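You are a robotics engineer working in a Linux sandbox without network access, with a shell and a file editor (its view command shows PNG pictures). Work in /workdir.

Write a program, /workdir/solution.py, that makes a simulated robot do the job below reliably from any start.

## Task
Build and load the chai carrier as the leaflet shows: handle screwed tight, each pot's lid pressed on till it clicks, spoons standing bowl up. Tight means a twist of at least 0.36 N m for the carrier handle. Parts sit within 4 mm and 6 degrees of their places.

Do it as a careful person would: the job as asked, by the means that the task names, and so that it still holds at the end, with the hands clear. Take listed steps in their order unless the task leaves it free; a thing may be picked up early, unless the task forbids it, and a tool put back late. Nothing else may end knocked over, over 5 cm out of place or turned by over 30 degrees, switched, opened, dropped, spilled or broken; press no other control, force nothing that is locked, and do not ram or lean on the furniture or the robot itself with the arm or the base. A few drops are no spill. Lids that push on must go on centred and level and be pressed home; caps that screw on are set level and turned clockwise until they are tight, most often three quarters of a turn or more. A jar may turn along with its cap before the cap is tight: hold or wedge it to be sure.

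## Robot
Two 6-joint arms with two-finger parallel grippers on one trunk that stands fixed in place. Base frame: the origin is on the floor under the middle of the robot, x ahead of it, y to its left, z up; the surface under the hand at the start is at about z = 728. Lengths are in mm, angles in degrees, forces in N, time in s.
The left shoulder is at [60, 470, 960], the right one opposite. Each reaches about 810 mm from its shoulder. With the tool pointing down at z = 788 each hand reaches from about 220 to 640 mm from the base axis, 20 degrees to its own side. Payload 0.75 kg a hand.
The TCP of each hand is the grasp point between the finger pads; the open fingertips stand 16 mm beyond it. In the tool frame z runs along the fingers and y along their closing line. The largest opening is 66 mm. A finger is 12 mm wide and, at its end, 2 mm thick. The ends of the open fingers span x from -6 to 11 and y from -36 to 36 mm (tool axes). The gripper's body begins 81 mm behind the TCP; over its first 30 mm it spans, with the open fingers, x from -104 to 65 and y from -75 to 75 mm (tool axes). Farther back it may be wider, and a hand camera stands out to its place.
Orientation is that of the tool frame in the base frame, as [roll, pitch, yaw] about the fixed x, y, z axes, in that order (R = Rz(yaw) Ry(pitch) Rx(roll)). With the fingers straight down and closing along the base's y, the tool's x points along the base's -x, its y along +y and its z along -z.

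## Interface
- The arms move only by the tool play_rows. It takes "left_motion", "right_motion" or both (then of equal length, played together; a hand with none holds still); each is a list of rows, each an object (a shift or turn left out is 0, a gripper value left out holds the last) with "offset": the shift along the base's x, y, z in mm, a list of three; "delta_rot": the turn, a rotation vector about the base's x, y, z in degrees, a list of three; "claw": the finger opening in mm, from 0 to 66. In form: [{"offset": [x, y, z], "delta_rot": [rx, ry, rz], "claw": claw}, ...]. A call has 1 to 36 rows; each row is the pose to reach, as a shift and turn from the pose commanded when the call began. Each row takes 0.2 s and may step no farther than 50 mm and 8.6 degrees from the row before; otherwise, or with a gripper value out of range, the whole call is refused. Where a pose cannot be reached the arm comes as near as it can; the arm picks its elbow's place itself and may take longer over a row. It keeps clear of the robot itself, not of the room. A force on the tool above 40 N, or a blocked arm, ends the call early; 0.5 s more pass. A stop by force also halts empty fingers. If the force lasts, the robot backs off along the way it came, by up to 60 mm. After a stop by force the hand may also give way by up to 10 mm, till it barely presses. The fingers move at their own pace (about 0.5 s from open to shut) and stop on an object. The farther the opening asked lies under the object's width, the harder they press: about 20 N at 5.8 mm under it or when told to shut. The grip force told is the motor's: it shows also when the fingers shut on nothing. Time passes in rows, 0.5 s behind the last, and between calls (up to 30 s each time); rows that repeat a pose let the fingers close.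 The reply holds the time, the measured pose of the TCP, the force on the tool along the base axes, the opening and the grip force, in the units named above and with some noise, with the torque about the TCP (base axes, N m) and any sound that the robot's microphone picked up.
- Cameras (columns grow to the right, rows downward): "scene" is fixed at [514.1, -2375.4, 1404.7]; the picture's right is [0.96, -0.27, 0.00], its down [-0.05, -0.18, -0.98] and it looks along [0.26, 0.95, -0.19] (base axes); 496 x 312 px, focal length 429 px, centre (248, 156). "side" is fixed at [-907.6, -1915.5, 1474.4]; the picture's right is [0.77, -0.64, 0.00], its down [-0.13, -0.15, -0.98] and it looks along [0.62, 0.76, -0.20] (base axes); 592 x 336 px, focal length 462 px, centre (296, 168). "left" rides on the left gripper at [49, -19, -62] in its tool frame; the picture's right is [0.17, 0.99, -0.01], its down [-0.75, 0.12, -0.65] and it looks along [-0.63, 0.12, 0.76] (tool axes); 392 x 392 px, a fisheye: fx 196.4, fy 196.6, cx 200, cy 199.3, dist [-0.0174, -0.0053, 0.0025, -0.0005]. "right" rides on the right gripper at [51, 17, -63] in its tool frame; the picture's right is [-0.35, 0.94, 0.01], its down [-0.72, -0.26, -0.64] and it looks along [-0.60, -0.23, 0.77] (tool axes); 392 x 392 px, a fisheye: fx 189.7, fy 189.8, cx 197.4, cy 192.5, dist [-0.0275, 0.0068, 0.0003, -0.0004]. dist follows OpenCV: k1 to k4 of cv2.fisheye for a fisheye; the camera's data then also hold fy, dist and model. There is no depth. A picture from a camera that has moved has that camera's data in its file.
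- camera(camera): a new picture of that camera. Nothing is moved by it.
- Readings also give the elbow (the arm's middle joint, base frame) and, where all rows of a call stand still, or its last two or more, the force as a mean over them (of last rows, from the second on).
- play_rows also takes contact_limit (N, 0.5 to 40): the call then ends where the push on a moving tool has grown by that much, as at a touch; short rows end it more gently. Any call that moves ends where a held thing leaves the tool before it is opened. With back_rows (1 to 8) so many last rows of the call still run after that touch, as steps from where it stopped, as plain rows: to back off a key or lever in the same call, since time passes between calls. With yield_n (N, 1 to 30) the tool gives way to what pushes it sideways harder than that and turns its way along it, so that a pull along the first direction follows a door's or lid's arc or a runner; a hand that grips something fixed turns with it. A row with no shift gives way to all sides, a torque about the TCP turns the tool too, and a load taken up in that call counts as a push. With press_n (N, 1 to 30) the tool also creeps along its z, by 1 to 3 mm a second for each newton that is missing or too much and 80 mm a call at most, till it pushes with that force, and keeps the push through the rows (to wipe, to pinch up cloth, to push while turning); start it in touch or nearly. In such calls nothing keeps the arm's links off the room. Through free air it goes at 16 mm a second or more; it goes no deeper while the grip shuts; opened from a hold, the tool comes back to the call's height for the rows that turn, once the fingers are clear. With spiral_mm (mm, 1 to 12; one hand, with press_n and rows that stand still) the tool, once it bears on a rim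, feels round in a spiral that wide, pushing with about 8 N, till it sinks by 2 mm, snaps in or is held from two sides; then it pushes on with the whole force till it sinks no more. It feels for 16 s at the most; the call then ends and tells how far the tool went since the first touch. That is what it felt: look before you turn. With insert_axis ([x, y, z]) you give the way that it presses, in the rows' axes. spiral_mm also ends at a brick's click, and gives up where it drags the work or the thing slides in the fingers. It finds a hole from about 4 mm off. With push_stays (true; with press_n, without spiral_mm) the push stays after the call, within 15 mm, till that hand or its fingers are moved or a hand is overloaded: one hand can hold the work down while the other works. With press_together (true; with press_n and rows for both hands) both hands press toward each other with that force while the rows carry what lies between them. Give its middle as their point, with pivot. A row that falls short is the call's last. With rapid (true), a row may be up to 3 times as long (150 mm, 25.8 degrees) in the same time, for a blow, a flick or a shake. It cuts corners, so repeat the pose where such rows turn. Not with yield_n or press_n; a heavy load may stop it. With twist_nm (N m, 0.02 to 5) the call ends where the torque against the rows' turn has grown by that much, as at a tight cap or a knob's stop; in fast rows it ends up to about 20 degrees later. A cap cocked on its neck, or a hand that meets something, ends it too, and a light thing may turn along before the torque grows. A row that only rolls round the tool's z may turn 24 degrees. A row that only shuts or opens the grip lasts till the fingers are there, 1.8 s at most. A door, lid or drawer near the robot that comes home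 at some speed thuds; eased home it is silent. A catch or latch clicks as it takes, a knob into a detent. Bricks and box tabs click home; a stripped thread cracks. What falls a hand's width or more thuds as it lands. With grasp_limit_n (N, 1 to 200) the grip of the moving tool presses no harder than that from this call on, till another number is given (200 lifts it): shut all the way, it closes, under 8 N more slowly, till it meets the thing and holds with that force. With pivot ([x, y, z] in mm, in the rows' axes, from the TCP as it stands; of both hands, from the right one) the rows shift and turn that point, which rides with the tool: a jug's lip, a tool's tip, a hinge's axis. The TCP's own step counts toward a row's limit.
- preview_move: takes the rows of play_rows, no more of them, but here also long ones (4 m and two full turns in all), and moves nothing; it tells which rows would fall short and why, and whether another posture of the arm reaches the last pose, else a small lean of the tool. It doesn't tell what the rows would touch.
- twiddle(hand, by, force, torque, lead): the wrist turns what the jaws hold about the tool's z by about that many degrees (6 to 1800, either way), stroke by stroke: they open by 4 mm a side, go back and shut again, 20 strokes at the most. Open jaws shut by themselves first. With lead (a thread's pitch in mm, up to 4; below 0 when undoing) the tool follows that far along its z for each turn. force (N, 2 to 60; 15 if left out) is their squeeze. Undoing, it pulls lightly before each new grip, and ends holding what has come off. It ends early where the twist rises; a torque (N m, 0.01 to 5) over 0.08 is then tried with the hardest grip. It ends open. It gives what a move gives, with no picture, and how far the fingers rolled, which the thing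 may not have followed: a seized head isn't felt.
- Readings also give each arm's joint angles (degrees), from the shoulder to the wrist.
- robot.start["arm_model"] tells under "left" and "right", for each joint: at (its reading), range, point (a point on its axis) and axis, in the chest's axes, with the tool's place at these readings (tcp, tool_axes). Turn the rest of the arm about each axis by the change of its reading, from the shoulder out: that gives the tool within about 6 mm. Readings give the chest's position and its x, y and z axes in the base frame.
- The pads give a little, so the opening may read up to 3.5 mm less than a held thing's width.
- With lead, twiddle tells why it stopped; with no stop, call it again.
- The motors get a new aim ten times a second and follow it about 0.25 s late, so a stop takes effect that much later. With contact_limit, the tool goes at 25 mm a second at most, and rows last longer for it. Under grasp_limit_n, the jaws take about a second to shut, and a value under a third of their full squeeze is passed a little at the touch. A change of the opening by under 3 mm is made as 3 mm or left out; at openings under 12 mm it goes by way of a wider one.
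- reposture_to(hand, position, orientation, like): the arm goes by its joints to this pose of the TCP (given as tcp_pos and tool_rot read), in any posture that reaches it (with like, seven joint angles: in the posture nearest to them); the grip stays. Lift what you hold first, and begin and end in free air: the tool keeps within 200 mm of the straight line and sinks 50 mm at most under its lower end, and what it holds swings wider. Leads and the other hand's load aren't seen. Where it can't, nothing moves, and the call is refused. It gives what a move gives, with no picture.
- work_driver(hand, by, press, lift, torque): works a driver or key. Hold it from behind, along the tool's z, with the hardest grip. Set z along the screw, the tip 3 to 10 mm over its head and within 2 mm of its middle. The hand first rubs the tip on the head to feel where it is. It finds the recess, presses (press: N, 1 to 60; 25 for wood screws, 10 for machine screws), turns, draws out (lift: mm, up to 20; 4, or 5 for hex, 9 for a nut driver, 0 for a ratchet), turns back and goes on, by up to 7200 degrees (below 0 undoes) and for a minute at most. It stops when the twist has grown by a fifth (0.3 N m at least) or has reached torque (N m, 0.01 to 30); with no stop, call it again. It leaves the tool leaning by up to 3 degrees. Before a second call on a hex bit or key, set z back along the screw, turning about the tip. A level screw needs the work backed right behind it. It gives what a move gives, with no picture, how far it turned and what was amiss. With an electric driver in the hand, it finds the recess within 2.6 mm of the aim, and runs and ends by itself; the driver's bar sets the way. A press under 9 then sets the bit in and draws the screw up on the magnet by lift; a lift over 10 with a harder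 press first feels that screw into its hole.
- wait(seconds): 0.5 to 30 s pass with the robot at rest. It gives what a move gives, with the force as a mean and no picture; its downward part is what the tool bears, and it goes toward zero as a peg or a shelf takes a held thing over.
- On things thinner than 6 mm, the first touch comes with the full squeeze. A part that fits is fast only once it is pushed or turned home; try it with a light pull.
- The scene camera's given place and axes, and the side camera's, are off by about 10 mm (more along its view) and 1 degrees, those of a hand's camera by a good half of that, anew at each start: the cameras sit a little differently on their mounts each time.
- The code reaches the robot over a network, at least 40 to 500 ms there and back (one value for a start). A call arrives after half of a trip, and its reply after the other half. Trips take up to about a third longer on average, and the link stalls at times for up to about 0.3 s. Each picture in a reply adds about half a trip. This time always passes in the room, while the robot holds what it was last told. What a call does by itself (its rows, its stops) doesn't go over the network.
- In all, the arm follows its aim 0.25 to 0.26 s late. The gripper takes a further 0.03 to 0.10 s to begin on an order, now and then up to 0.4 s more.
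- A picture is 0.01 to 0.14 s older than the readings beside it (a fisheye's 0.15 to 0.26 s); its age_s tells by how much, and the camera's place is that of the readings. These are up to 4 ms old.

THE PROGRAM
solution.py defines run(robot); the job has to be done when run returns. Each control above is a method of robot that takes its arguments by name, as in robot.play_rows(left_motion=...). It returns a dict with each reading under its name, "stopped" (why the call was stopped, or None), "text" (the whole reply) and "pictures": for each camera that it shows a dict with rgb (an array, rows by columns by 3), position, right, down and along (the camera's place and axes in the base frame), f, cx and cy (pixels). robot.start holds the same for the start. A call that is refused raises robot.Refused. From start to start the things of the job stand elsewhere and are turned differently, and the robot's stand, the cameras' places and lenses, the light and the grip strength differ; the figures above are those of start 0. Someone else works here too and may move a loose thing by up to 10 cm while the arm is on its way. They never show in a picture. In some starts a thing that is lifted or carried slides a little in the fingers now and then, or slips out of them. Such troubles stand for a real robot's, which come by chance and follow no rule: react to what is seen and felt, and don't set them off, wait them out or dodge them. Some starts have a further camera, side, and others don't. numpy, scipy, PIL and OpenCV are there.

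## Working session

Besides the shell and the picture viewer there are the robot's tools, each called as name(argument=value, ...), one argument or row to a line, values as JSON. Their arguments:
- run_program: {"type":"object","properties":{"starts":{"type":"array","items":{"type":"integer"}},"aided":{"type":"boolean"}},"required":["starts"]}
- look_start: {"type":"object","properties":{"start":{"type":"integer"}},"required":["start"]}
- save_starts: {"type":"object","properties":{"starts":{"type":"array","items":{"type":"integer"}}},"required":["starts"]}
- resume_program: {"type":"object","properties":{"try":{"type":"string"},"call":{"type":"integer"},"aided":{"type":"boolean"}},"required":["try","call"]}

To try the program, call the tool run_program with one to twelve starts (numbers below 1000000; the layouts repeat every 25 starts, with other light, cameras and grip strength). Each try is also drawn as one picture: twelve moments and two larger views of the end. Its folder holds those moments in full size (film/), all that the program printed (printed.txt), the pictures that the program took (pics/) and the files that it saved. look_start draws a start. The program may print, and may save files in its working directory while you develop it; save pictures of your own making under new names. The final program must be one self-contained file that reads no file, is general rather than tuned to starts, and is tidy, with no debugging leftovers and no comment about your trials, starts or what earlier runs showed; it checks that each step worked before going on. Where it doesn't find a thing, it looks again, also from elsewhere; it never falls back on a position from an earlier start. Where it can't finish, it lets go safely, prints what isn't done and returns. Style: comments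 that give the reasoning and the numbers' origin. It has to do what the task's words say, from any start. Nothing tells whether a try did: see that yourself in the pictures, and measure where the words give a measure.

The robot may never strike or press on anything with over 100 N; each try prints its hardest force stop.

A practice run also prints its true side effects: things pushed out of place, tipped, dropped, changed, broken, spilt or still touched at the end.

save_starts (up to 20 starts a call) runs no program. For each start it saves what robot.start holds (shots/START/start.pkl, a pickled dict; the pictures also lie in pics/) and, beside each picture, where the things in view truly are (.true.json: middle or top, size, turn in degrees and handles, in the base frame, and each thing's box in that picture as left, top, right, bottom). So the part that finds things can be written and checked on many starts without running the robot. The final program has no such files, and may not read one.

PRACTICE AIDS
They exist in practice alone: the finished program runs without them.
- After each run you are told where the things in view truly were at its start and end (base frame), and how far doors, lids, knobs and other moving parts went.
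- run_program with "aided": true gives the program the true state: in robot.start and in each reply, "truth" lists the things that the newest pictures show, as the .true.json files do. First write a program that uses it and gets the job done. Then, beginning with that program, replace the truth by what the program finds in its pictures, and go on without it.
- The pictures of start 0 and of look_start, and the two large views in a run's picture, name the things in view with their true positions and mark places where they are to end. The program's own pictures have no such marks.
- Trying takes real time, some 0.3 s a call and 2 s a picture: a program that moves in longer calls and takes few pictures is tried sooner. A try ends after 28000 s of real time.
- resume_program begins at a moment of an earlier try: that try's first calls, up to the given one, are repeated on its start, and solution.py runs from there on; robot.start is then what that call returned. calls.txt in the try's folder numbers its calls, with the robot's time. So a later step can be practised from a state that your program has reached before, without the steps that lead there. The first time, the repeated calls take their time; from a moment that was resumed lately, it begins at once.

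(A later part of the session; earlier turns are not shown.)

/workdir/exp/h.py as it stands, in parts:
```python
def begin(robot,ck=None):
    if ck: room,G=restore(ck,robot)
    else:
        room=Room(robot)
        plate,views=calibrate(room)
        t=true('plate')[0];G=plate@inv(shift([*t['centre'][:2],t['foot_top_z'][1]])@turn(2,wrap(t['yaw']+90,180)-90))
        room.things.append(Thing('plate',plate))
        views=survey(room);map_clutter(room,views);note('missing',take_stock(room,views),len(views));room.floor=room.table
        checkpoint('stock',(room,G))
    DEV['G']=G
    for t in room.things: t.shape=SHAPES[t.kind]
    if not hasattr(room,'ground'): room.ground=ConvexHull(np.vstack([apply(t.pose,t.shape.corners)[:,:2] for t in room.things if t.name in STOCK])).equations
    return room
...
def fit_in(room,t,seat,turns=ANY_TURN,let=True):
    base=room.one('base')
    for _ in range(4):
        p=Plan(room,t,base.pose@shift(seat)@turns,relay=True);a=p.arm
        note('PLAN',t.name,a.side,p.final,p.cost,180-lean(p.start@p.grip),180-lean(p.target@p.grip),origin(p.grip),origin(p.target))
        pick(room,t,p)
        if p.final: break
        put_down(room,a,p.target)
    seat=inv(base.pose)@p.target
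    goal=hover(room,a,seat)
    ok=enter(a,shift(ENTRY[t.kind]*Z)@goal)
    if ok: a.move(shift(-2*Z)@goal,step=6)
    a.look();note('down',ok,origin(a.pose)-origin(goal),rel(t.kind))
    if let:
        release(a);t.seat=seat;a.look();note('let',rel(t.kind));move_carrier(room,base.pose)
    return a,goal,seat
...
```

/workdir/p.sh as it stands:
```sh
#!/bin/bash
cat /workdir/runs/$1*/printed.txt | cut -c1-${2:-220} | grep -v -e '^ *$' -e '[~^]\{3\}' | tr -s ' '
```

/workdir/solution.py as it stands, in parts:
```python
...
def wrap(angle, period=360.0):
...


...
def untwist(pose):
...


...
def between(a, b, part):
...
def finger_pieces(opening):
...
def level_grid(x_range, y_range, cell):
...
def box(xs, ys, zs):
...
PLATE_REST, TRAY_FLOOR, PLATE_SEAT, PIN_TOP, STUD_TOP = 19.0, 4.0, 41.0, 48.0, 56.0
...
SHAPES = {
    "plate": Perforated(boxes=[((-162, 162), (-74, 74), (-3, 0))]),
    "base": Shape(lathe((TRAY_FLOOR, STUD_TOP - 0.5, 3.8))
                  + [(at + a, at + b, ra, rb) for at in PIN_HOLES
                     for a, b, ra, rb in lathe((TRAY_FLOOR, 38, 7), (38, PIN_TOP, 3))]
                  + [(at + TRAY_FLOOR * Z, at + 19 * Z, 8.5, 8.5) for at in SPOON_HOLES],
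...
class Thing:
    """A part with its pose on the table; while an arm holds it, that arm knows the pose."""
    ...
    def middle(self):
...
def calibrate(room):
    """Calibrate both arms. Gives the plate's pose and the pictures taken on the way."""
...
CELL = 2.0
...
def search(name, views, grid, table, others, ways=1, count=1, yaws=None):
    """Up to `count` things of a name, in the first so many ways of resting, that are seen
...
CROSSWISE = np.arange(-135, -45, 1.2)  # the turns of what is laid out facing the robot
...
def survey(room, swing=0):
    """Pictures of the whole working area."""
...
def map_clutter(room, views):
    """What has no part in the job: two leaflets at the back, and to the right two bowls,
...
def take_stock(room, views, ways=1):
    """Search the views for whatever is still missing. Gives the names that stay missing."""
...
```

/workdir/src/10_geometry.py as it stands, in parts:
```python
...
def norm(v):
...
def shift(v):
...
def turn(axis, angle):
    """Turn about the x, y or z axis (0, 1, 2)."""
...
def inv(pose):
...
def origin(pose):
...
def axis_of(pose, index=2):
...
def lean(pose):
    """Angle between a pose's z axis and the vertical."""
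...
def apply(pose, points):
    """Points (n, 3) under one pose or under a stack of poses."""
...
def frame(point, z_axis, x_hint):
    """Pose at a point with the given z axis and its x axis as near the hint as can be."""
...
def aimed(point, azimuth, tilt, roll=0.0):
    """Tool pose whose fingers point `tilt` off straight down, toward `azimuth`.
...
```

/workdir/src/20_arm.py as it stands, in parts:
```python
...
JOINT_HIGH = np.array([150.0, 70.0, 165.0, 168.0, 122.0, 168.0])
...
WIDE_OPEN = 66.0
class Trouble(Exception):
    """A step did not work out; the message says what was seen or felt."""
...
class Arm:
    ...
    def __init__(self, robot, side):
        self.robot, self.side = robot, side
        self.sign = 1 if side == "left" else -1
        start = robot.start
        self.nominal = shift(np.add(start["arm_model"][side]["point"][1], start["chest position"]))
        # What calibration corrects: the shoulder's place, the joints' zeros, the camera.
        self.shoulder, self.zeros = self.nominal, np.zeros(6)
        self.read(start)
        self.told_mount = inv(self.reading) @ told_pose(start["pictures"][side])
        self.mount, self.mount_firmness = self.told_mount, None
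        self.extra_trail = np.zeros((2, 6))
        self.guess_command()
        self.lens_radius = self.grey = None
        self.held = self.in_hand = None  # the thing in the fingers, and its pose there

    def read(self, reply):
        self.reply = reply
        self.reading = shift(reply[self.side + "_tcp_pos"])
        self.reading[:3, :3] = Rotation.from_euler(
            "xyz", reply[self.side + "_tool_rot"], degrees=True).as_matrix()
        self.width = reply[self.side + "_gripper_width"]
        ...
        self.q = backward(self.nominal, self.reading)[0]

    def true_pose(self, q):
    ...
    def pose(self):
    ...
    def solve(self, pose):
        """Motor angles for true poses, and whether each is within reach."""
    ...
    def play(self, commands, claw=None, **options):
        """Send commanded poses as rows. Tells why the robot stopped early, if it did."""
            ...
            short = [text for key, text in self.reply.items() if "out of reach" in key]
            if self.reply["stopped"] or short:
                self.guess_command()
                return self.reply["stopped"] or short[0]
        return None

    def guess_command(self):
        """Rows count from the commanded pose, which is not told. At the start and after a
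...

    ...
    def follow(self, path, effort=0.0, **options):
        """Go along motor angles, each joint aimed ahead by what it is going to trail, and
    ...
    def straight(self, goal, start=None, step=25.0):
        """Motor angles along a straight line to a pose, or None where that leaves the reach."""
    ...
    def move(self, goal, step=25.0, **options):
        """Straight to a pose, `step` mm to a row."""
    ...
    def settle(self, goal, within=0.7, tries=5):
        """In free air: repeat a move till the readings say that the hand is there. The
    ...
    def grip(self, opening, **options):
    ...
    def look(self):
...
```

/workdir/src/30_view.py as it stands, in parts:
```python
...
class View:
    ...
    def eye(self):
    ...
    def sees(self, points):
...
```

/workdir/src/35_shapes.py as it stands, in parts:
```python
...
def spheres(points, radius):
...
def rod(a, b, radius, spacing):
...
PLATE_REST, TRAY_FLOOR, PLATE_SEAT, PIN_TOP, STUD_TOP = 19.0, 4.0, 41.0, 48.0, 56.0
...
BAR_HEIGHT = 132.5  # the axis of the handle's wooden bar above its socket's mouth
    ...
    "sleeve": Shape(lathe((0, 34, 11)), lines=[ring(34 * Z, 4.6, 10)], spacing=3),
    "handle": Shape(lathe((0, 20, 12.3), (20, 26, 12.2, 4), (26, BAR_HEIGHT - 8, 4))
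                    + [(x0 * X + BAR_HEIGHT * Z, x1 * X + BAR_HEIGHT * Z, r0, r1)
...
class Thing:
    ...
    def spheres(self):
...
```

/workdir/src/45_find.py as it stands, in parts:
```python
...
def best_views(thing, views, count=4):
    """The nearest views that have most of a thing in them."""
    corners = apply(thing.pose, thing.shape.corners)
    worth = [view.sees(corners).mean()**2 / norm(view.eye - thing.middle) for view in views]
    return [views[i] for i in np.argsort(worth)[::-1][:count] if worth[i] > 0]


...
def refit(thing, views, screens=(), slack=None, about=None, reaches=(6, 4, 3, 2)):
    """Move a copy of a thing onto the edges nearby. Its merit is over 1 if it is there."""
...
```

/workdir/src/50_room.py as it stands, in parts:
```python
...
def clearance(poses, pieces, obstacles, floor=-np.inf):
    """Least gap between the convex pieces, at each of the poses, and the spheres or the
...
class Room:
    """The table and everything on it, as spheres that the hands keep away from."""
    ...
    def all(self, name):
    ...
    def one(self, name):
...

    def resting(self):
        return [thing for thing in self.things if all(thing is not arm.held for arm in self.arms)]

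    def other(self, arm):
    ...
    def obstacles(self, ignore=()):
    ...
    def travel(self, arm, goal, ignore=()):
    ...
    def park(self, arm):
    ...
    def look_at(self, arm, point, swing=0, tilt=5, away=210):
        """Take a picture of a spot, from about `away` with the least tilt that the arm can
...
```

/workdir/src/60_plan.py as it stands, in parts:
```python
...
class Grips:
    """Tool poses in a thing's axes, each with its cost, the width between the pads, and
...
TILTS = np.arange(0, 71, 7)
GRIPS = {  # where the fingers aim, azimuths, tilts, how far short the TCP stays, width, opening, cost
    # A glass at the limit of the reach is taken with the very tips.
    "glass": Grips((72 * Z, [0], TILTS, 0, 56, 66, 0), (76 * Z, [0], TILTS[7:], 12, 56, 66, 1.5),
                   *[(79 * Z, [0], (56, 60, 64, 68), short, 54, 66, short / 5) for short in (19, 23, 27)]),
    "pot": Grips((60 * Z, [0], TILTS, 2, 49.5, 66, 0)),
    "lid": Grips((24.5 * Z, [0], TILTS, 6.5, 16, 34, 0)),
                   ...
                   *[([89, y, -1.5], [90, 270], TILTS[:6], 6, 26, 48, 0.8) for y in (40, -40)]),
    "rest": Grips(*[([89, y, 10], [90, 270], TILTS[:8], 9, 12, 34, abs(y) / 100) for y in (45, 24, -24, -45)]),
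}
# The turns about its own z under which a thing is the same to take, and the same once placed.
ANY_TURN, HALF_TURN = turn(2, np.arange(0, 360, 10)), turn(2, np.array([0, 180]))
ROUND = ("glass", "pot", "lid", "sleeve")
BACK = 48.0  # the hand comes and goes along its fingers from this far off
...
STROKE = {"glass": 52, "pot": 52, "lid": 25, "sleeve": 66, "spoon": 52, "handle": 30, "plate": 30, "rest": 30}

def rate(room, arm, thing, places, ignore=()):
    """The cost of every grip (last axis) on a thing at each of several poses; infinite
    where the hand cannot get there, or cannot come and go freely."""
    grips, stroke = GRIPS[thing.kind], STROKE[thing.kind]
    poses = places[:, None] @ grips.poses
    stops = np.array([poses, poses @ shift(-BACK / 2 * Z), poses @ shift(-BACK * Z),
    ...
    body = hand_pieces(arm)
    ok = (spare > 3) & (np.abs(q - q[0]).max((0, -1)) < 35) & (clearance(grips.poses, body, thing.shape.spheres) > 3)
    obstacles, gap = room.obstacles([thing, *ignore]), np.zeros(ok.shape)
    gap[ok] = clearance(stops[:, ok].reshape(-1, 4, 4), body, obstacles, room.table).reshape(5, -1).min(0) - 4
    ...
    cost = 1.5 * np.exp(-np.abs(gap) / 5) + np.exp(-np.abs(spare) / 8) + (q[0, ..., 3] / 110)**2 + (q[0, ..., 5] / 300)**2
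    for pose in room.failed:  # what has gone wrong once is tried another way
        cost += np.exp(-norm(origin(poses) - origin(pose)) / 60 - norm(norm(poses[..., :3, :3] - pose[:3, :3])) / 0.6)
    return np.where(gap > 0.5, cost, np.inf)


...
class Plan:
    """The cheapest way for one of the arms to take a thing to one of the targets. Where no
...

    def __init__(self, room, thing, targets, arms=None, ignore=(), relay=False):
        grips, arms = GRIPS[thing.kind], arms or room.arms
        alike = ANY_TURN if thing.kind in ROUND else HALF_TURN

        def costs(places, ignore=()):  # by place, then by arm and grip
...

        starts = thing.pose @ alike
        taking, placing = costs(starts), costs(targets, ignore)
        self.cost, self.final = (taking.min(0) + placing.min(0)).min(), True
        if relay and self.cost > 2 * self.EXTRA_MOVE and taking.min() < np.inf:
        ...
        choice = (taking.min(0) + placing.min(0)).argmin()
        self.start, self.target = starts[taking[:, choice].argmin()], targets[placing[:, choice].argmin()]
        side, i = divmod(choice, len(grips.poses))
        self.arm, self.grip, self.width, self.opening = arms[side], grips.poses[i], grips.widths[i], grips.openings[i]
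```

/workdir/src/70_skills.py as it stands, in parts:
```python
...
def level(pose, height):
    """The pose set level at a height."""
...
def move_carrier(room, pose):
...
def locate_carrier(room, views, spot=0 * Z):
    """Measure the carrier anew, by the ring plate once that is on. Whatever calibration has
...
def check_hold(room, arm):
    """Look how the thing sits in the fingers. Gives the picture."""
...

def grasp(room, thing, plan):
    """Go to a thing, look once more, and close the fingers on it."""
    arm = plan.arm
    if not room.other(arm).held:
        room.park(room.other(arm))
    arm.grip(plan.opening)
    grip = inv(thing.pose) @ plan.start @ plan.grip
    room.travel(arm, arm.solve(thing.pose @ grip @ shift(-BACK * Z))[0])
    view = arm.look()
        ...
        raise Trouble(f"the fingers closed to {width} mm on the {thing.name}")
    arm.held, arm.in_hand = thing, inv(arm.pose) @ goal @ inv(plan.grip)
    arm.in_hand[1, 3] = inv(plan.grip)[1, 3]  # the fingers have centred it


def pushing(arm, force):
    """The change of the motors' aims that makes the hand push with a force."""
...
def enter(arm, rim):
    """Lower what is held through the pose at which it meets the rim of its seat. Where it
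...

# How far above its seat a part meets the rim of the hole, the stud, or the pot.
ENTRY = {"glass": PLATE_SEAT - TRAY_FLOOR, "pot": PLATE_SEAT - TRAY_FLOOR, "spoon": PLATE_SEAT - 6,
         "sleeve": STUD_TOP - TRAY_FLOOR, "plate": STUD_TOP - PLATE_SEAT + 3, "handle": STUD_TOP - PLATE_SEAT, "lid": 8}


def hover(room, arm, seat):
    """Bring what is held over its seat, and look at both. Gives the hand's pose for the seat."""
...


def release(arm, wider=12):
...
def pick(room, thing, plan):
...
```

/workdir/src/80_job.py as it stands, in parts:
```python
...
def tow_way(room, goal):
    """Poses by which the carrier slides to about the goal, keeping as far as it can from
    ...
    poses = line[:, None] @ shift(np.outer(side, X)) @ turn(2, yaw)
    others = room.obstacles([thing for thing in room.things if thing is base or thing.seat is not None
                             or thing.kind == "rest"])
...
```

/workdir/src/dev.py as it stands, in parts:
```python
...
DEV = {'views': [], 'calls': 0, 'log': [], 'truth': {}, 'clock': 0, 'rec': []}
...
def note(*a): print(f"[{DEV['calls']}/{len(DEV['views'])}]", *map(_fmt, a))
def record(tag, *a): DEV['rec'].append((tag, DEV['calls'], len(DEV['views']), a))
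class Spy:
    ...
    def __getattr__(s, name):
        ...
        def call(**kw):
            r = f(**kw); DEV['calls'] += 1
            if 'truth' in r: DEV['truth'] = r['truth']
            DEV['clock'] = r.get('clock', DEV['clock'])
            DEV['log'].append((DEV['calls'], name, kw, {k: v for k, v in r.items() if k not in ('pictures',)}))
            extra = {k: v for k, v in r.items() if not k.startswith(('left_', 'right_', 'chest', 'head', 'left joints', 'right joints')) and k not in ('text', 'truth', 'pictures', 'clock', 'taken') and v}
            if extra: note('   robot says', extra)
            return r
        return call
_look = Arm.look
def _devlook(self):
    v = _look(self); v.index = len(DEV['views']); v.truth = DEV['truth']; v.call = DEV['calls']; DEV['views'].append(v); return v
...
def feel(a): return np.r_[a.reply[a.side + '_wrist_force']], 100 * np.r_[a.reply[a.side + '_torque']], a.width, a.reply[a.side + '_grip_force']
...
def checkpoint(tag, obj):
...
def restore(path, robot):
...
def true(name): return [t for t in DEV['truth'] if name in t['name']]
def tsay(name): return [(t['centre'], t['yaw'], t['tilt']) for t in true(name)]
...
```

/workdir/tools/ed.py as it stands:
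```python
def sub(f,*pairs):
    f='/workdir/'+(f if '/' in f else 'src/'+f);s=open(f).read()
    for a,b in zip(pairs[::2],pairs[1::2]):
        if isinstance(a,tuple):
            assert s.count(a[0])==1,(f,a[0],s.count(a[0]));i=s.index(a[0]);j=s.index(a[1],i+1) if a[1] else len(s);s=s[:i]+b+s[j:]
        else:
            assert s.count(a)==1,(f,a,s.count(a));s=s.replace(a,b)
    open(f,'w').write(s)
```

View /workdir/view/a.png

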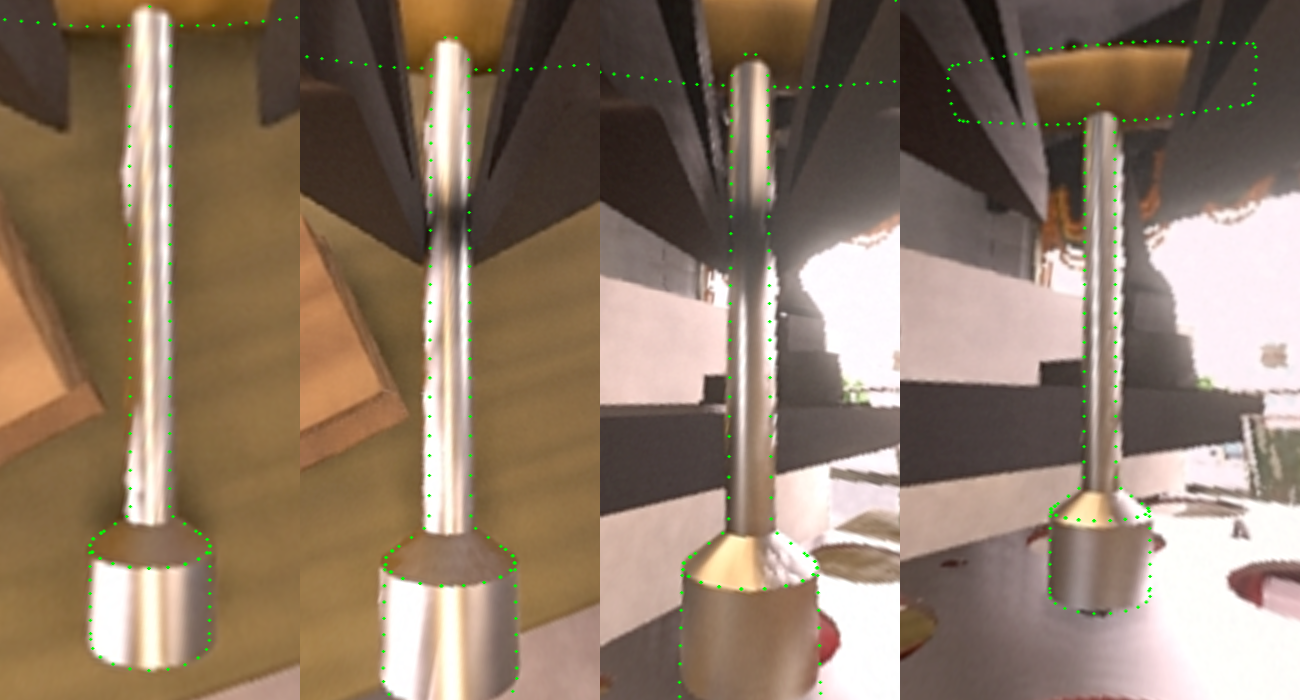

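```bash
cd /workdir/tools && cat > e.py <<'E'
from ed import sub
sub('35_shapes.py','(20, 26, 12.2, 4), (26, BAR_HEIGHT - 8, 4)','(20, 26, 12.2, 4.5), (26, BAR_HEIGHT - 8, 4.5)')
sub('20_arm.py','''        self.reply = reply
''','''        self.reply = reply
        self.heard += reply.get("heard") or ""
''','''        self.read(start)
''','''        self.heard = ""  # the sounds during this arm's moves
        self.read(start)
''')
sub('60_plan.py','''    "rest": Grips(''','''    # Once on the base, it is only pulled or held still, for which any web will do.
    "carrier": Grips(*[([x, 0, -1.5], [0, 180], TILTS[:8], 6, 28, 50, 0) for x in (50, 128)],
                     ([0, 40, -1.5], [90, 270], TILTS[:8], 6, 48, 66, 0),
                     *[([89, y, -1.5], [90, 270], TILTS[:8], 6, 26, 48, 0.3) for y in (40, -40)]),
    "rest": Grips(''',
'''def rate(room''','''def grips_for(thing):
    return GRIPS["carrier" if thing.kind == "plate" and thing.seat is not None else thing.kind]


def rate(room''','grips, stroke = GRIPS[thing.kind],','grips, stroke = grips_for(thing),','grips, arms = GRIPS[thing.kind],','grips, arms = grips_for(thing),')
sub('exp/h.py',"    DEV['G']=G\n","    DEV['G']=G\n    for a in room.arms: a.heard=''\n")
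E
python3 e.py; cd ..; cat >> src/80_job.py <<'E'
# The task asks for 0.36 N m. The wrist's own friction reads as 0.1 more, and a margin is added.
TIGHT = 0.62
PITCH = 1.25  # an M8 thread


def turn_bar(arm):
    """One stroke clockwise, a call at a time since a thread comes tight within a few degrees.
    Gives the twist at its end."""
    arm.follow([arm.q], effort=pushing(arm, -5 * Z))
    twist_felt = 0.0
    while twist_felt < TIGHT and arm.q[5] < JOINT_HIGH[5] - 3:
        arm.play([arm.command @ turn(2, min(16 if twist_felt < 0.2 else 2.5, JOINT_HIGH[5] - arm.q[5]))])
        twist_felt = arm.reply[arm.side + "_torque"][2]
        if twist_felt > .17: note('twist', arm.q[5], *feel(arm), tsay('handle'), tsay('base'))  #DEV
    arm.follow([arm.q - 0.5 * np.eye(6)[5]])
    return twist_felt


def tighten_handle(room):
    """One hand holds the carrier by its plate while the other turns the bar from above."""
    handle, plate = room.one("handle"), room.one("plate")
    arm = min(room.arms, key=lambda arm: norm(origin(arm.shoulder) - handle.middle))
    holder = room.other(arm)
    room.fixtures.append(rod(apply(handle.pose, 270 * Z), apply(handle.pose, 370 * Z), 130, 30))  # the turning hand
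    plan = Plan(room, plate, plate.pose @ HALF_TURN, [holder])
    room.fixtures.pop()
    note('holder', plan.cost, origin(plan.grip), 180 - lean(plan.grip))  #DEV
    grasp(room, plate, plan)
    arm.grip(44)
    grips = aimed((BAR_HEIGHT + 2) * Z, np.array([0, 180]), 0)
    q, ok = arm.solve(shift(BACK * Z) @ handle.pose @ grips)
    choice = np.where(ok, q[:, 5], np.inf).argmin()
    room.travel(arm, q[choice])
    found = refit(handle, [arm.look()], slack=(5, 5, 3, 1, 1, 12))
    if found.merit < 1:
        raise Trouble("the handle does not stand on the stud")
    goal = frame(apply(found.pose, origin(grips[0])), -Z, axis_of(found.pose @ grips[choice], 0))
    for _ in range(14):  # half a turn each; the thread is about four turns long
        arm.move(goal, step=10)
        arm.settle(goal, within=1.2, tries=2)
        if not 13 < arm.grip(0) < 23:
            raise Trouble("the fingers missed the handle's bar")
        begin = arm.q[5]
        tight = turn_bar(arm) >= TIGHT
        note('stroke', arm.q[5], origin(arm.pose) - origin(goal), *feel(arm), tsay('handle'), tsay('base'))  #DEV
        goal = goal @ turn(2, arm.q[5] - begin) @ shift((arm.q[5] - begin) / 360 * PITCH * Z)
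        arm.grip(44)
        up = arm.straight(shift(32 * Z) @ goal, step=12)
        arm.follow(up + ([] if tight else list(np.linspace(up[-1], up[-1] - 180 * np.eye(6)[5], 24))))
        if tight:
            break
        goal = goal @ turn(2, 180)
    release(holder)
    handle.seat = level(inv(room.one("base").pose) @ goal, PLATE_SEAT)
    move_carrier(room, plate.pose @ inv(plate.seat))
    if not tight:
        raise Trouble("the handle turns but does not come tight")


E
cat > exp/e9.py <<'E'
def experiment(robot):
    room=begin(robot,'/workdir/runs/019_start1/ck_handle.pkl');a=room.arms[1];h=room.one('handle');base=room.one('base')
    release(a);h.seat=level(inv(base.pose)@h.pose,46);move_carrier(room,base.pose)
    tighten_handle(room)
    checkpoint('tight',(room,DEV['G']))
E
./build.sh exp/h.py exp/e9.py
```

```text
(no output)
```

resume_program(
  try="019_start1",
  call=187,
  aided=true,
)

```text
start 1: the program ran to its end; ended at 330 s after 7 calls; force stops 0; side effects: none; picture: runs/022_start1/film.png
truly, at the start (base frame, mm): carrier base middle [566.0, -40.0, 757.0], turned -84.0 degrees; spacer sleeve middle [516.0, -291.0, 746.0], turned -34.0 degrees; ring plate middle [379.0, -43.0, 746.0], turned 92.0 degrees; cutting glass middle [344.0, 206.0, 771.0], turned -131.0 degrees; cutting glass middle [715.0, -369.0, 771.0], turned -26.0 degrees; cutting glass middle [532.0, 194.0, 771.0], turned 2.0 degrees; cutting glass middle [480.0, 296.0, 771.0], turned -136.0 degrees; cutting glass middle [419.0, -254.0, 771.0], turned -137.0 degrees; cutting glass middle [610.0, 317.0, 771.0], turned 9.0 degrees; white sugar pot middle [645.0, 257.0, 764.0], turned -180.0 degrees; green fennel pot middle [300.0, 313.0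, 764.0], turned -36.0 degrees; stirring spoon middle [345.0, -321.0, 795.0], turned -37.0 degrees; stirring spoon middle [352.0, -362.0, 795.0], turned -47.0 degrees; carrier handle middle [347.0, -403.0, 740.0], turned 73.0 degrees; white pot lid middle [477.0, -378.0, 742.0], turned -88.0 degrees; green pot lid middle [654.0, -319.0, 742.0], turned 172.0 degrees
truly, at the end (base frame, mm): carrier base middle [380.0, -29.0, 757.0], turned -89.0 degrees; ring plate middle [379.0, -29.0, 769.0], turned 91.0 degrees; cutting glass middle [344.0, 206.0, 771.0], turned -131.0 degrees; cutting glass middle [715.0, -369.0, 771.0], turned -26.0 degrees; cutting glass middle [532.0, 194.0, 771.0], turned 2.0 degrees; cutting glass middle [480.0, 296.0, 771.0], turned -136.0 degrees; cutting glass middle [419.0, -254.0, 771.0], turned -137.0 degrees; cutting glass middle [610.0, 317.0, 771.0], turned 9.0 degrees; white sugar pot middle [645.0, 257.0, 764.0], turned -180.0 degrees; green fennel pot middle [300.0, 313.0, 764.0], turned -36.0 degrees; stirring spoon middle [345.0, -319.0, 795.0], turned -37.0 degrees; stirring spoon middle [352.0, -361.0, 795.0], turned -47.0 degrees; carrier handle middle [380.0, -29.0, 846.0], turned -147.0 degrees; white pot lid middle [477.0, -378.0, 742.0], turned -88.0 degrees; green pot lid middle [654.0, -319.0, 742.0], turned 172.0 degrees; plate rest middle [559.0, 20.0, 737.0], turned -84.0 degrees
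```

```bash
cd /workdir && sed -i "s/| tr -s ' '/| tr -s ' ' | sed 's,array,,g'/" p.sh; ./p.sh 022 200
```

```text
[189/0] holder 0.88 [131.9 -0. 3.7] 14.0
[194/1] seen plate 0 [ 0. -0. 0. 0. 0. 0.]
Traceback (most recent call last):
 File "solution.py", line 1674, in run
 try: experiment(Spy(robot))
 File "solution.py", line 1735, in experiment
 tighten_handle(room)
 File "solution.py", line 1593, in tighten_handle
 grasp(room, plate, plan)
 File "solution.py", line 1458, in grasp
 raise Trouble(f"the {thing.name} is not where it was")
<run_path>.Trouble: the plate is not where it was
real 9 cpu 0
```

```bash
cd /workdir/tools && cat > e.py <<'E'
from ed import sub
sub('45_find.py','''    corners = apply(thing.pose, thing.shape.corners)
    worth = [view.sees(corners).mean()**2''','''    points = thing.spheres()[:, :3]
    worth = [view.sees(points).mean()**2''')
sub('60_plan.py',('        starts = thing.pose @ alike','        self.cost, self.final ='),'''        self.thing = thing
        taking, placing = costs(thing.pose @ alike), costs(targets, ignore)
''',('        self.start, self.target =',None),'''        side, i = divmod(choice, len(grips.poses))
        turned = alike[taking[:, choice].argmin()]
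        self.grip, self.target = turned @ grips.poses[i], targets[placing[:, choice].argmin()] @ inv(turned)
        self.arm, self.width, self.opening = arms[side], grips.widths[i], grips.openings[i]


''')
sub('70_skills.py','''    arm = plan.arm
    if not room''','''    arm, grip = plan.arm, plan.grip
    note('PLAN', thing.name, arm.side, plan.final, plan.cost, 180 - lean(thing.pose @ grip), 180 - lean(plan.target @ grip), origin(grip), origin(plan.target))  #DEV
    if plan.cost == np.inf:
        raise Trouble(f"no hand can get at the {thing.name}")
    if not room''','''    grip = inv(thing.pose) @ plan.start @ plan.grip
''','')
sub('exp/h.py',("        note('PLAN'","        pick("),'')
sub('dev.py',"            if 'truth' in r: DEV['truth'] = r['truth']\n","""            if 'truth' in r:
                for t in r['truth']:
                    old = [o for o in DEV['truth'] if o['name'] == t['name'] and all(norm(np.subtract(o['centre'], n['centre'])) > 9 for n in r['truth'] if n['name'] == t['name'])]
                    d = [round(norm(np.subtract(r[a + '_tcp_pos'], t['centre']))) for a in ('left', 'right')]
                    held = any(r[a + '_grip_force'] > 5 and k < 130 for a, k in zip(('left', 'right'), d))
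                    if old and not held and not DEV.get('quiet') and all(norm(np.subtract(o['centre'], t['centre'])) > 9 for o in DEV['truth'] if o['name'] == t['name']):
                        note('!!MOVED', t['name'], old[0]['centre'], t['centre'], t['tilt'], 'hands', d)
                DEV['truth'] = r['truth']
""")
E
python3 e.py; cd ..; ./build.sh exp/h.py exp/e9.py
```

```text
(no output)
```

resume_program(
  try="019_start1",
  call=187,
  aided=true,
)

```text
start 1: the program ran to its end; ended at 330 s after 7 calls; force stops 0; side effects: none; picture: runs/023_start1/film.png
truly, at the start (base frame, mm): carrier base middle [566.0, -40.0, 757.0], turned -84.0 degrees; spacer sleeve middle [516.0, -291.0, 746.0], turned -34.0 degrees; ring plate middle [379.0, -43.0, 746.0], turned 92.0 degrees; cutting glass middle [344.0, 206.0, 771.0], turned -131.0 degrees; cutting glass middle [715.0, -369.0, 771.0], turned -26.0 degrees; cutting glass middle [532.0, 194.0, 771.0], turned 2.0 degrees; cutting glass middle [480.0, 296.0, 771.0], turned -136.0 degrees; cutting glass middle [419.0, -254.0, 771.0], turned -137.0 degrees; cutting glass middle [610.0, 317.0, 771.0], turned 9.0 degrees; white sugar pot middle [645.0, 257.0, 764.0], turned -180.0 degrees; green fennel pot middle [300.0, 313.0, 764.0], turned -36.0 degrees; stirring spoon middle [345.0, -321.0, 795.0], turned -37.0 degrees; stirring spoon middle [352.0, -362.0, 795.0], turned -47.0 degrees; carrier handle middle [347.0, -403.0, 740.0], turned 73.0 degrees; white pot lid middle [477.0, -378.0, 742.0], turned -88.0 degrees; green pot lid middle [654.0, -319.0, 742.0], turned 172.0 degrees
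truly, at the end (base frame, mm): carrier base middle [380.0, -29.0, 757.0], turned -89.0 degrees; ring plate middle [379.0, -29.0, 769.0], turned 91.0 degrees; cutting glass middle [344.0, 206.0, 771.0], turned -131.0 degrees; cutting glass middle [715.0, -369.0, 771.0], turned -26.0 degrees; cutting glass middle [532.0, 194.0, 771.0], turned 2.0 degrees; cutting glass middle [480.0, 296.0, 771.0], turned -136.0 degrees; cutting glass middle [419.0, -254.0, 771.0], turned -137.0 degrees; cutting glass middle [610.0, 317.0, 771.0], turned 9.0 degrees; white sugar pot middle [645.0, 257.0, 764.0], turned -180.0 degrees; green fennel pot middle [300.0, 313.0, 764.0], turned -36.0 degrees; stirring spoon middle [345.0, -319.0, 795.0], turned -37.0 degrees; stirring spoon middle [352.0, -361.0, 795.0], turned -47.0 degrees; carrier handle middle [380.0, -29.0, 846.0], turned -147.0 degrees; white pot lid middle [477.0, -378.0, 742.0], turned -88.0 degrees; green pot lid middle [654.0, -319.0, 742.0], turned 172.0 degrees; plate rest middle [559.0, 20.0, 737.0], turned -84.0 degrees
```

```bash
cd /workdir && ./p.sh 023 200
```

```text
[189/0] holder 0.88 [131.9 -0. 3.7] 14.0
[189/0] PLAN plate left True 0.88 14.0 14.0 [131.9 -0. 3.7] [378.1 -33.1 769.5]
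Traceback (most recent call last):
 File "solution.py", line 1684, in run
 try: experiment(Spy(robot))
 File "solution.py", line 1744, in experiment
 tighten_handle(room)
 File "solution.py", line 1596, in tighten_handle
 grasp(room, plate, plan)
 File "solution.py", line 1456, in grasp
 view = arm.look()
 File "solution.py", line 1657, in _devlook
 v = _look(self); v.index = len(DEV['views']); v.truth = DEV['truth']; v.call = DEV['calls']; DEV['views'].append(v); return v
 File "solution.py", line 325, in look
 return View(self, self.robot.camera(camera=self.side)["pictures"][self.side])
 File "solution.py", line 1644, in call
 d = [round(norm(np.subtract(r[a + '_tcp_pos'], t['centre']))) for a in ('left', 'right')]
KeyError: 'left_tcp_pos'
real 9 cpu 0
```

```bash
cd /workdir/tools && cat > e.py <<'E'
from ed import sub
sub('dev.py',"            if 'truth' in r:\n","            DEV.update({k: v for k, v in r.items() if k.endswith(('_tcp_pos', '_grip_force'))})\n            if 'truth' in r:\n",
"r[a + '_tcp_pos']","DEV[a + '_tcp_pos']","r[a + '_grip_force'] > 5","DEV[a + '_grip_force'] > 5")
sub('60_plan.py',('def grips_for','    poses = places'),'''def grips_for(arm, thing):
    grips = copy.copy(GRIPS["carrier" if thing.kind == "plate" and thing.seat is not None else thing.kind])
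    if arm.held is thing:
        grips.poses, grips.openings = inv(arm.in_hand)[None], np.array([min(arm.width + 12, WIDE_OPEN)])
    return grips


def rate(room, arm, thing, places, ignore=()):
    """The cost of every grip (last axis) on a thing at each of several poses; infinite
    where the hand cannot get there, or cannot come and go freely."""
    grips, stroke = grips_for(arm, thing), STROKE[thing.kind]
    reserve = 0 if arm.held is thing else 2.5  # a grip never comes out quite as planned
''','ok = (spare > 3)','ok = (spare > reserve)','thing.shape.spheres) > 3)','thing.shape.spheres) > reserve)',
('    obstacles, gap =','    for pose in room.failed'),'''    obstacles, gap = room.obstacles([thing, *ignore]), np.full(ok.shape, -2.0)
    gap[ok] = clearance(stops[:, ok].reshape(-1, 4, 4), body, obstacles, room.table).reshape(5, -1).min(0) - 4
    for opening in np.unique(grips.openings):
        some = (gap > -2) & (grips.openings == opening)
        fingers = clearance(stops[:, some].reshape(-1, 4, 4), finger_pieces(opening), obstacles, room.table)
        gap[some] = np.minimum(gap[some], fingers.reshape(5, -1).min(0))
    cost = 1.5 * np.exp(-gap / 5) + np.exp(-np.abs(spare) / 8) + (q[0, ..., 3] / 110)**2 + (q[0, ..., 5] / 300)**2
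''','np.where(gap > 0.5, cost','np.where(gap > reserve - 2, cost','grips, arms = grips_for(thing), arms or room.arms','arms = arms or room.arms\n        grips = grips_for(arms[0], thing)')
sub('20_arm.py','''            if self.reply["stopped"] or short:
                self.guess_command()
''','''            if self.reply["stopped"] or short:
                self.guess_command()
            if self.held and self.width < 0.55 * self.held_width:
                raise Trouble(f"the {self.let_go().name} has slipped out of the fingers")
            if self.reply["stopped"] or short:
''','''    def guess_command''','''    def let_go(self):
        """Count the held thing as standing on its own from now on."""
        thing, self.held = self.held, None
        thing.pose = self.pose @ self.in_hand
        return thing

    def guess_command''','''self.held = self.in_hand = None  # the thing in the fingers, and its pose there''','''self.held = self.in_hand = self.held_width = None  # the thing in the fingers, and its pose there''')
sub('50_room.py','''    def resting(self''','''    def loose(self, name):
        return [thing for thing in self.all(name) if thing.seat is None]

    def carrier(self):
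        return [thing for thing in self.things if thing.seat is not None or thing.kind == "base"]

    def nearest_arm(self, point):
        return min(self.arms, key=lambda arm: norm(origin(arm.shoulder) - point))

    def resting(self''')
sub('70_skills.py',('def grasp(',"    note('PLAN'"),'''def grasp(room, plan):
    """Go to a thing, look once more, and close the fingers on it."""
    thing, arm, grip = plan.thing, plan.arm, plan.grip
''','''    arm.held, arm.in_hand = thing, inv(arm.pose) @ goal @ inv(plan.grip)
''','''    arm.held, arm.held_width, arm.in_hand = thing, width, inv(arm.pose) @ thing.pose
''',('def hover(',None),'''def best_place(room, arm, targets, ignore=()):
    """Which of the targets suits the way that the thing is held."""
    costs = rate(room, arm, arm.held, targets, ignore)[:, 0]
    if costs.min(initial=np.inf) == np.inf:
        raise Trouble(f"the {arm.held.name} cannot be placed as it is held")
    return targets[costs.argmin()]


def hover(room, arm, seat):
    """Bring what is held over its seat, and look at both. Gives the hand's pose for the seat."""
    base, entry = room.one("base"), ENTRY[arm.held.kind]
    room.travel(arm, arm.solve(shift((entry + 14) * Z) @ base.pose @ seat @ inv(arm.in_hand))[0])
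    view = check_hold(room, arm)
    locate_carrier(room, [view], origin(seat) + entry * Z)
    record('carrier', view.index, 'base' if room.one('plate').seat is None else 'plate', base.pose if room.one('plate').seat is None else room.one('plate').pose)  #DEV
    return base.pose @ seat @ inv(arm.in_hand)


def release(arm):
    arm.let_go()
    arm.grip(arm.width + 12)
    arm.move(arm.pose @ shift(-BACK * Z), step=10)


def pick(room, plan):
    grasp(room, plan)
    plan.arm.move(shift(STROKE[plan.thing.kind] * Z) @ plan.arm.pose, step=10)
    check_hold(room, plan.arm)


def put_down(room, arm, target):
    """Set what is held on the table."""
    room.travel(arm, arm.solve(shift(25 * Z) @ target @ inv(arm.in_hand))[0])
    check_hold(room, arm)
    goal = target @ inv(arm.in_hand)
    arm.move(shift(6 * Z) @ goal, step=8)
    arm.move(shift(-4 * Z) @ goal, step=3)
    note('put', origin(arm.pose) - origin(goal))  #DEV
    release(arm)


def fetch(room, thing, seats):
    """Take a part, by way of other spots if need be, in a grip that suits one of the seats.
    Gives the arm and that seat."""
    base = room.one("base")
    for _ in range(4):
        plan = Plan(room, thing, base.pose @ seats, relay=thing.kind != "plate")
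        if plan.final:
            pick(room, plan)
            return plan.arm, inv(base.pose) @ best_place(room, plan.arm, base.pose @ seats)
        if thing.kind == "spoon" and lean(thing.pose) < 20:
            spin = inv(thing.pose) @ plan.target
            grasp(room, plan)
            plan.arm.move(thing.pose @ spin @ inv(plan.arm.in_hand))
            release(plan.arm)
        else:
            pick(room, plan)
            put_down(room, plan.arm, plan.target)
    raise Trouble(f"no grip on the {thing.name} leads to its place")


def insert(room, thing, spot, play=3.5):
    """Fetch a part and lower it into its seat, which it has to reach within `play`."""
    arm, seat = fetch(room, thing, shift(spot) @ (HALF_TURN if thing.kind == "plate" else ANY_TURN))
    for _ in range(2):
        goal = hover(room, arm, seat)
        rim = shift(ENTRY[thing.kind] * Z) @ goal
        if thing.kind == "lid":
            home = press_on(arm, goal)
        else:
            if enter(arm, rim):
                arm.move(shift(-3 * Z) @ goal, step=6)
            home = (origin(arm.pose) - origin(goal))[2] < play
        note('down', home, origin(arm.pose) - origin(goal), rel(thing.kind, spot))  #DEV
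        if home:
            release(arm)
            thing.seat = seat
            return inspect(room, thing, [arm.look()])
        arm.move(shift(14 * Z) @ rim, step=8)
    raise Trouble(f"the {thing.name} does not go into its place")


def press_on(arm, goal):
    """Set a lid on its pot, and press ever harder till it clicks."""
    arm.settle(shift(12 * Z) @ goal, within=0.6)
    arm.heard = ""
    arm.move(shift(-2 * Z) @ goal, step=2.5)
    for force in (8, 14, 20, 26, 32, None):
        note('press', force, origin(arm.pose) - origin(goal), *feel(arm), rel('lid', [128, 0, 70]))  #DEV
        if "click" in arm.heard or force is None:
            break
        arm.follow([arm.q], effort=pushing(arm, -force * Z))
    arm.follow([arm.q])
    return "click" in arm.heard


def inspect(room, thing, views):
    """Make sure that a part sits in its seat."""
    locate_carrier(room, views, origin(thing.seat))
    thing.pose = room.one("base").pose @ thing.seat
    found = refit(thing, views, room.resting(), (4, 4, 4, 2, 2, 10))
    note('INSPECT', thing.name, found.merit, found.in_view, found.middle - thing.middle, lean(found.pose), rel(thing.kind, origin(thing.seat)))  #DEV
    record('seen', views[0].index, thing.name, found.pose)  #DEV


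''','"handle": STUD_TOP - PLATE_SEAT,','"handle": STUD_TOP - THREAD_START,','''# How far above its seat a part''','''THREAD_START = PLATE_SEAT + 5  # the handle drops this far onto the stud before it has to be turned
# How far above its seat a part''')
sub('80_job.py',('    others = room.obstacles([','    gaps ='),'''    others = room.obstacles(room.carrier() + room.all("rest"))
''','''    arm = min(room.arms, key=lambda arm: norm(origin(arm.shoulder) - handle.middle))
''','''    arm = room.nearest_arm(handle.middle)
''',"    note('holder', plan.cost, origin(plan.grip), 180 - lean(plan.grip))  #DEV\n","",'grasp(room, plate, plan)','grasp(room, plan)',
'# The task asks for','''def tow(room, arm, part, way):
    """Slide the carrier along a way, holding it by one of its parts."""
    plan = Plan(room, part, way[-1] @ part.seat @ HALF_TURN, [arm], room.carrier(), upturned=False)
    grasp(room, plan)
    move_carrier(room, part.pose @ inv(part.seat))
    q, ok = arm.solve(way @ inv(way[0]) @ arm.pose)
    if not ok.all():
        raise Trouble("the carrier's way is out of reach")
    arm.follow(q[1:])
    note('towed', untwist(inv(arm.true_pose(q[-1])) @ arm.pose), tsay('base'))  #DEV
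    arm.follow([arm.q])
    release(arm)
    move_carrier(room, part.pose @ inv(part.seat))
    locate_carrier(room, [arm.look()])
    room.park(arm)


def trade_places(room, part, way, rest_targets):
    """One hand holds the plate's rest out of the way while the other slides the carrier."""
    near = room.nearest_arm(origin(room.base_home))
    far, rest = room.other(near), room.one("rest")
    plan = Plan(room, rest, rest_targets, [far], room.carrier())
    pick(room, plan)
    room.park(far)
    tow(room, near, part, way)
    put_down(room, far, best_place(room, far, rest_targets))
    room.park(far)


def around(pose, xs, ys):
    return (pose @ shift(box(xs, ys, [0]))[:, None] @ HALF_TURN).reshape(-1, 4, 4)


def bring_near(room):
    """The base stands too far off for an upright hand, so it takes the place of the rest."""
    views = [view for arm in room.arms for view in room.look_at(arm, room.centre)]
    grid = level_grid((-150, 150), (-200, 200), CELL) + room.centre * [1, 1, 0]
    room.things += search("rest", views, grid, room.table, room.resting(), yaws=CROSSWISE)
    room.rest_home, room.base_home = (level(room.one(name).pose, room.table) for name in ("rest", "base"))
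    way, gap = tow_way(room, room.rest_home)
    note('tow gap', gap)  #DEV
    trade_places(room, room.one("plate"), way, around(room.base_home, (-60, -30, 0, 30, 60), [0]))


def put_back(room):
    base = room.one("base")
    way = np.array([between(level(base.pose, room.table), room.base_home, part) for part in np.linspace(0, 1, 30)])
    trade_places(room, room.one("handle"), way, around(room.rest_home, [0], [0]))


def fit_sleeve(room):
    insert(room, room.one("sleeve"), TRAY_FLOOR * Z)


def fit_plate(room):
    insert(room, room.one("plate"), PLATE_SEAT * Z)


def set_handle(room):
    insert(room, room.one("handle"), THREAD_START * Z)


def load_glass(room, x, y):
    """Of the glasses that suit the hole about equally, take one from the right: the holes
    that are left for later are hard to reach from there."""
    seat = np.array([x, y, TRAY_FLOOR])
    targets = room.one("base").pose @ shift(seat) @ ANY_TURN[::2]
    insert(room, min(room.loose("glass"), key=lambda glass: min(Plan(room, glass, targets).cost, 9)
                     + glass.middle[1] / 200), seat)


def load_pot(room, colour, y):
    insert(room, room.one(colour + " pot"), [128, y, TRAY_FLOOR])


def press_lid(room, colour, y):
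    insert(room, room.one(colour + " lid"), [128, y, 66])


def load_spoon(room, y):
    targets = room.one("base").pose @ shift([0, y, 6]) @ ANY_TURN
    insert(room, min(room.loose("spoon"), key=lambda spoon: Plan(room, spoon, targets, relay=True).cost), [0, y, 6])


# The task asks for''')
sub('60_plan.py','ignore=(), relay=False):','ignore=(), relay=False, upturned=True):')
sub('80_job.py','way[-1] @ part.seat @ HALF_TURN, [arm], room.carrier(), upturned=False','way[-1:] @ part.seat, [arm], room.carrier()')
sub('60_plan.py','ignore=(), relay=False, upturned=True):','ignore=(), relay=False):',
'''        alike = ANY_TURN if thing.kind in ROUND else HALF_TURN
''','''        # What is built in cannot be turned end for end.
        alike = HALF_TURN[:1] if thing.seat is not None else ANY_TURN if thing.kind in ROUND else HALF_TURN
''',('    # Once on the base','    "rest": Grips'),'','''}
# The turns about''','''}
# What is built in is only pulled or held still: the plate by any web, the handle by its bar
# from any side or by its stem above the glasses.
CARRIER_GRIPS = {
    "plate": Grips(*[([x, 0, -1.5], [0, 180], TILTS[:8], 6, 28, 50, 0) for x in (50, 128, -50, -128)],
                   *[([0, y, -1.5], [90, 270], TILTS[:8], 6, 48, 66, 0) for y in (40, -40)]),
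    "handle": Grips((85 * Z, np.arange(0, 360, 15), TILTS[6:], 6, 9, 28, 0),
                    *[(BAR_HEIGHT * Z, [azimuth], TILTS[:6], 2, 18.5, 40, 0.3, azimuth) for azimuth in range(0, 360, 20)]),
}
# The turns about''','GRIPS["carrier" if thing.kind == "plate" and thing.seat is not None else thing.kind]','(GRIPS if thing.seat is None else CARRIER_GRIPS)[thing.kind]')
sub('80_job.py','plate.pose @ HALF_TURN, [holder]','plate.pose[None], [holder]')
E
python3 e.py; cd ..; cat >> src/80_job.py <<'E'
# The leaflet's steps. Far holes are filled before near ones, which would be in the hand's way.
STEPS = [("the sleeve on the stud", fit_sleeve), ("the ring plate on the base", fit_plate),
         ("the carrier within reach", bring_near), ("the handle on the stud", set_handle),
         ("the handle tight", tighten_handle),
         *[(f"glass {i + 1} in its hole", load_glass, *hole[:2])
           for i, hole in enumerate(box((50, -50, -128), (40, -40), [0]))],
         *[(f"the {colour} {what}", step, colour, y)
           for what, step in (("pot in its hole", load_pot), ("lid pressed on", press_lid))
           for colour, y in (("white", 40), ("green", -40))],
         ("the far spoon in its hole", load_spoon, 58), ("the near spoon in its hole", load_spoon, -58),
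         ("the plate's rest back in its place", put_back)]


E
cat > exp/h.py <<'E'
def begin(robot,ck=None):
    if ck: room,G=restore(ck,robot)
    else:
        room=Room(robot)
        plate,views=calibrate(room);G=None
        room.things.append(Thing('plate',plate))
        views=survey(room);map_clutter(room,views);note('missing',take_stock(room,views),len(views));room.floor=room.table
        checkpoint('0',(room,G))
    for a in room.arms: a.heard='';a.held_width=a.width
    for t in room.things: t.shape=SHAPES[t.kind]
    return room
def rel(name,spot=None):
    "true pose relative to the base"
    b=true('base')
    if not b: return None
    b=b[0];B=shift([*b['centre'][:2],b['foot_top_z'][0]])@turn(2,wrap(b['yaw']+90,180)-90)
    r=[(apply(inv(B),t['centre'])[:2],t['foot_top_z'][0]-b['foot_top_z'][0],t['tilt']) for t in true(name) if t['name'].endswith(name)]
    return [x for x in r if spot is None or norm(x[0]-np.array(spot)[:2])<55]
def go(room,a=0,b=99):
    for i,(what,step,*args) in list(enumerate(STEPS))[a:b]:
        step(room,*args);checkpoint(str(i+1),(room,None))
E
cat > exp/e9.py <<'E'
def experiment(robot):
    room=begin(robot,'/workdir/runs/019_start1/ck_handle.pkl');a=room.arms[1];h=room.one('handle');base=room.one('base')
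    release(a);h.seat=level(inv(base.pose)@h.pose,46);move_carrier(room,base.pose)
    go(room,4)
E
./build.sh exp/h.py exp/e9.py; python3 -m pyflakes solution.py 2>&1 | head
```

```text
python3.13: No module named pyflakes
```

resume_program(
  try="019_start1",
  call=187,
  aided=true,
)

```text
start 1: the program ran to its end; ended at 357 s after 30 calls; force stops 0; side effects: chai plate is still touched; picture: runs/024_start1/film.png
truly, at the start (base frame, mm): carrier base middle [566.0, -40.0, 757.0], turned -84.0 degrees; spacer sleeve middle [516.0, -291.0, 746.0], turned -34.0 degrees; ring plate middle [379.0, -43.0, 746.0], turned 92.0 degrees; cutting glass middle [344.0, 206.0, 771.0], turned -131.0 degrees; cutting glass middle [715.0, -369.0, 771.0], turned -26.0 degrees; cutting glass middle [532.0, 194.0, 771.0], turned 2.0 degrees; cutting glass middle [480.0, 296.0, 771.0], turned -136.0 degrees; cutting glass middle [419.0, -254.0, 771.0], turned -137.0 degrees; cutting glass middle [610.0, 317.0, 771.0], turned 9.0 degrees; white sugar pot middle [645.0, 257.0, 764.0], turned -180.0 degrees; green fennel pot middle [300.0, 313.0, 764.0], turned -36.0 degrees; stirring spoon middle [345.0, -321.0, 795.0], turned -37.0 degrees; stirring spoon middle [352.0, -362.0, 795.0], turned -47.0 degrees; carrier handle middle [347.0, -403.0, 740.0], turned 73.0 degrees; white pot lid middle [477.0, -378.0, 742.0], turned -88.0 degrees; green pot lid middle [654.0, -319.0, 742.0], turned 172.0 degrees
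truly, at the end (base frame, mm): carrier base middle [380.0, -30.0, 757.0], turned -89.0 degrees; ring plate middle [380.0, -29.0, 769.0], turned 92.0 degrees; cutting glass middle [344.0, 206.0, 771.0], turned -131.0 degrees; cutting glass middle [715.0, -369.0, 771.0], turned -26.0 degrees; cutting glass middle [532.0, 194.0, 771.0], turned 2.0 degrees; cutting glass middle [480.0, 296.0, 771.0], turned -136.0 degrees; cutting glass middle [419.0, -254.0, 771.0], turned -137.0 degrees; cutting glass middle [610.0, 317.0, 771.0], turned 9.0 degrees; white sugar pot middle [645.0, 257.0, 764.0], turned -180.0 degrees; green fennel pot middle [300.0, 313.0, 764.0], turned -36.0 degrees; stirring spoon middle [345.0, -319.0, 795.0], turned -37.0 degrees; stirring spoon middle [352.0, -361.0, 795.0], turned -47.0 degrees; carrier handle middle [380.0, -30.0, 846.0], turned 64.0 degrees; white pot lid middle [477.0, -378.0, 742.0], turned -88.0 degrees; green pot lid middle [654.0, -319.0, 742.0], turned 172.0 degrees; plate rest middle [559.0, 20.0, 737.0], turned -84.0 degrees
```

```bash
cd /workdir && ./p.sh 024 170 | grep -v -e '] at ' -e '] width' -e '] over'
```

```text
[189/0] PLAN plate left True 0.88 14.0 14.0 [131.9 -0. 3.7] [378.1 -33.1 769.5]
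[194/1] seen plate 1.98 [-0.7 0.3 0.4 0. 0. 0.5]
[216/2] stroke 168.44 [ 0.6 0.6 -3. ] [-11.4 -16.4 -0.6] [ 25. -31. -3.] 17.0 32.9 [([380.0, -30.0, 846.0], 64.0, 0)] [([380.0, -30.0, 757.0], -89.0, 0)]
Traceback (most recent call last):
 File "solution.py", line 1880, in run
 try: experiment(Spy(robot))
 File "solution.py", line 1909, in experiment
 go(room,4)
 File "solution.py", line 1905, in go
 step(room,*args);checkpoint(str(i+1),(room,None))
 File "solution.py", line 1799, in tighten_handle
 arm.follow(up + ([] if tight else list(np.linspace(up[-1], up[-1] - 180 * np.eye(6)[5], 24))))
TypeError: 'NoneType' object is not subscriptable
real 51 cpu 0
```

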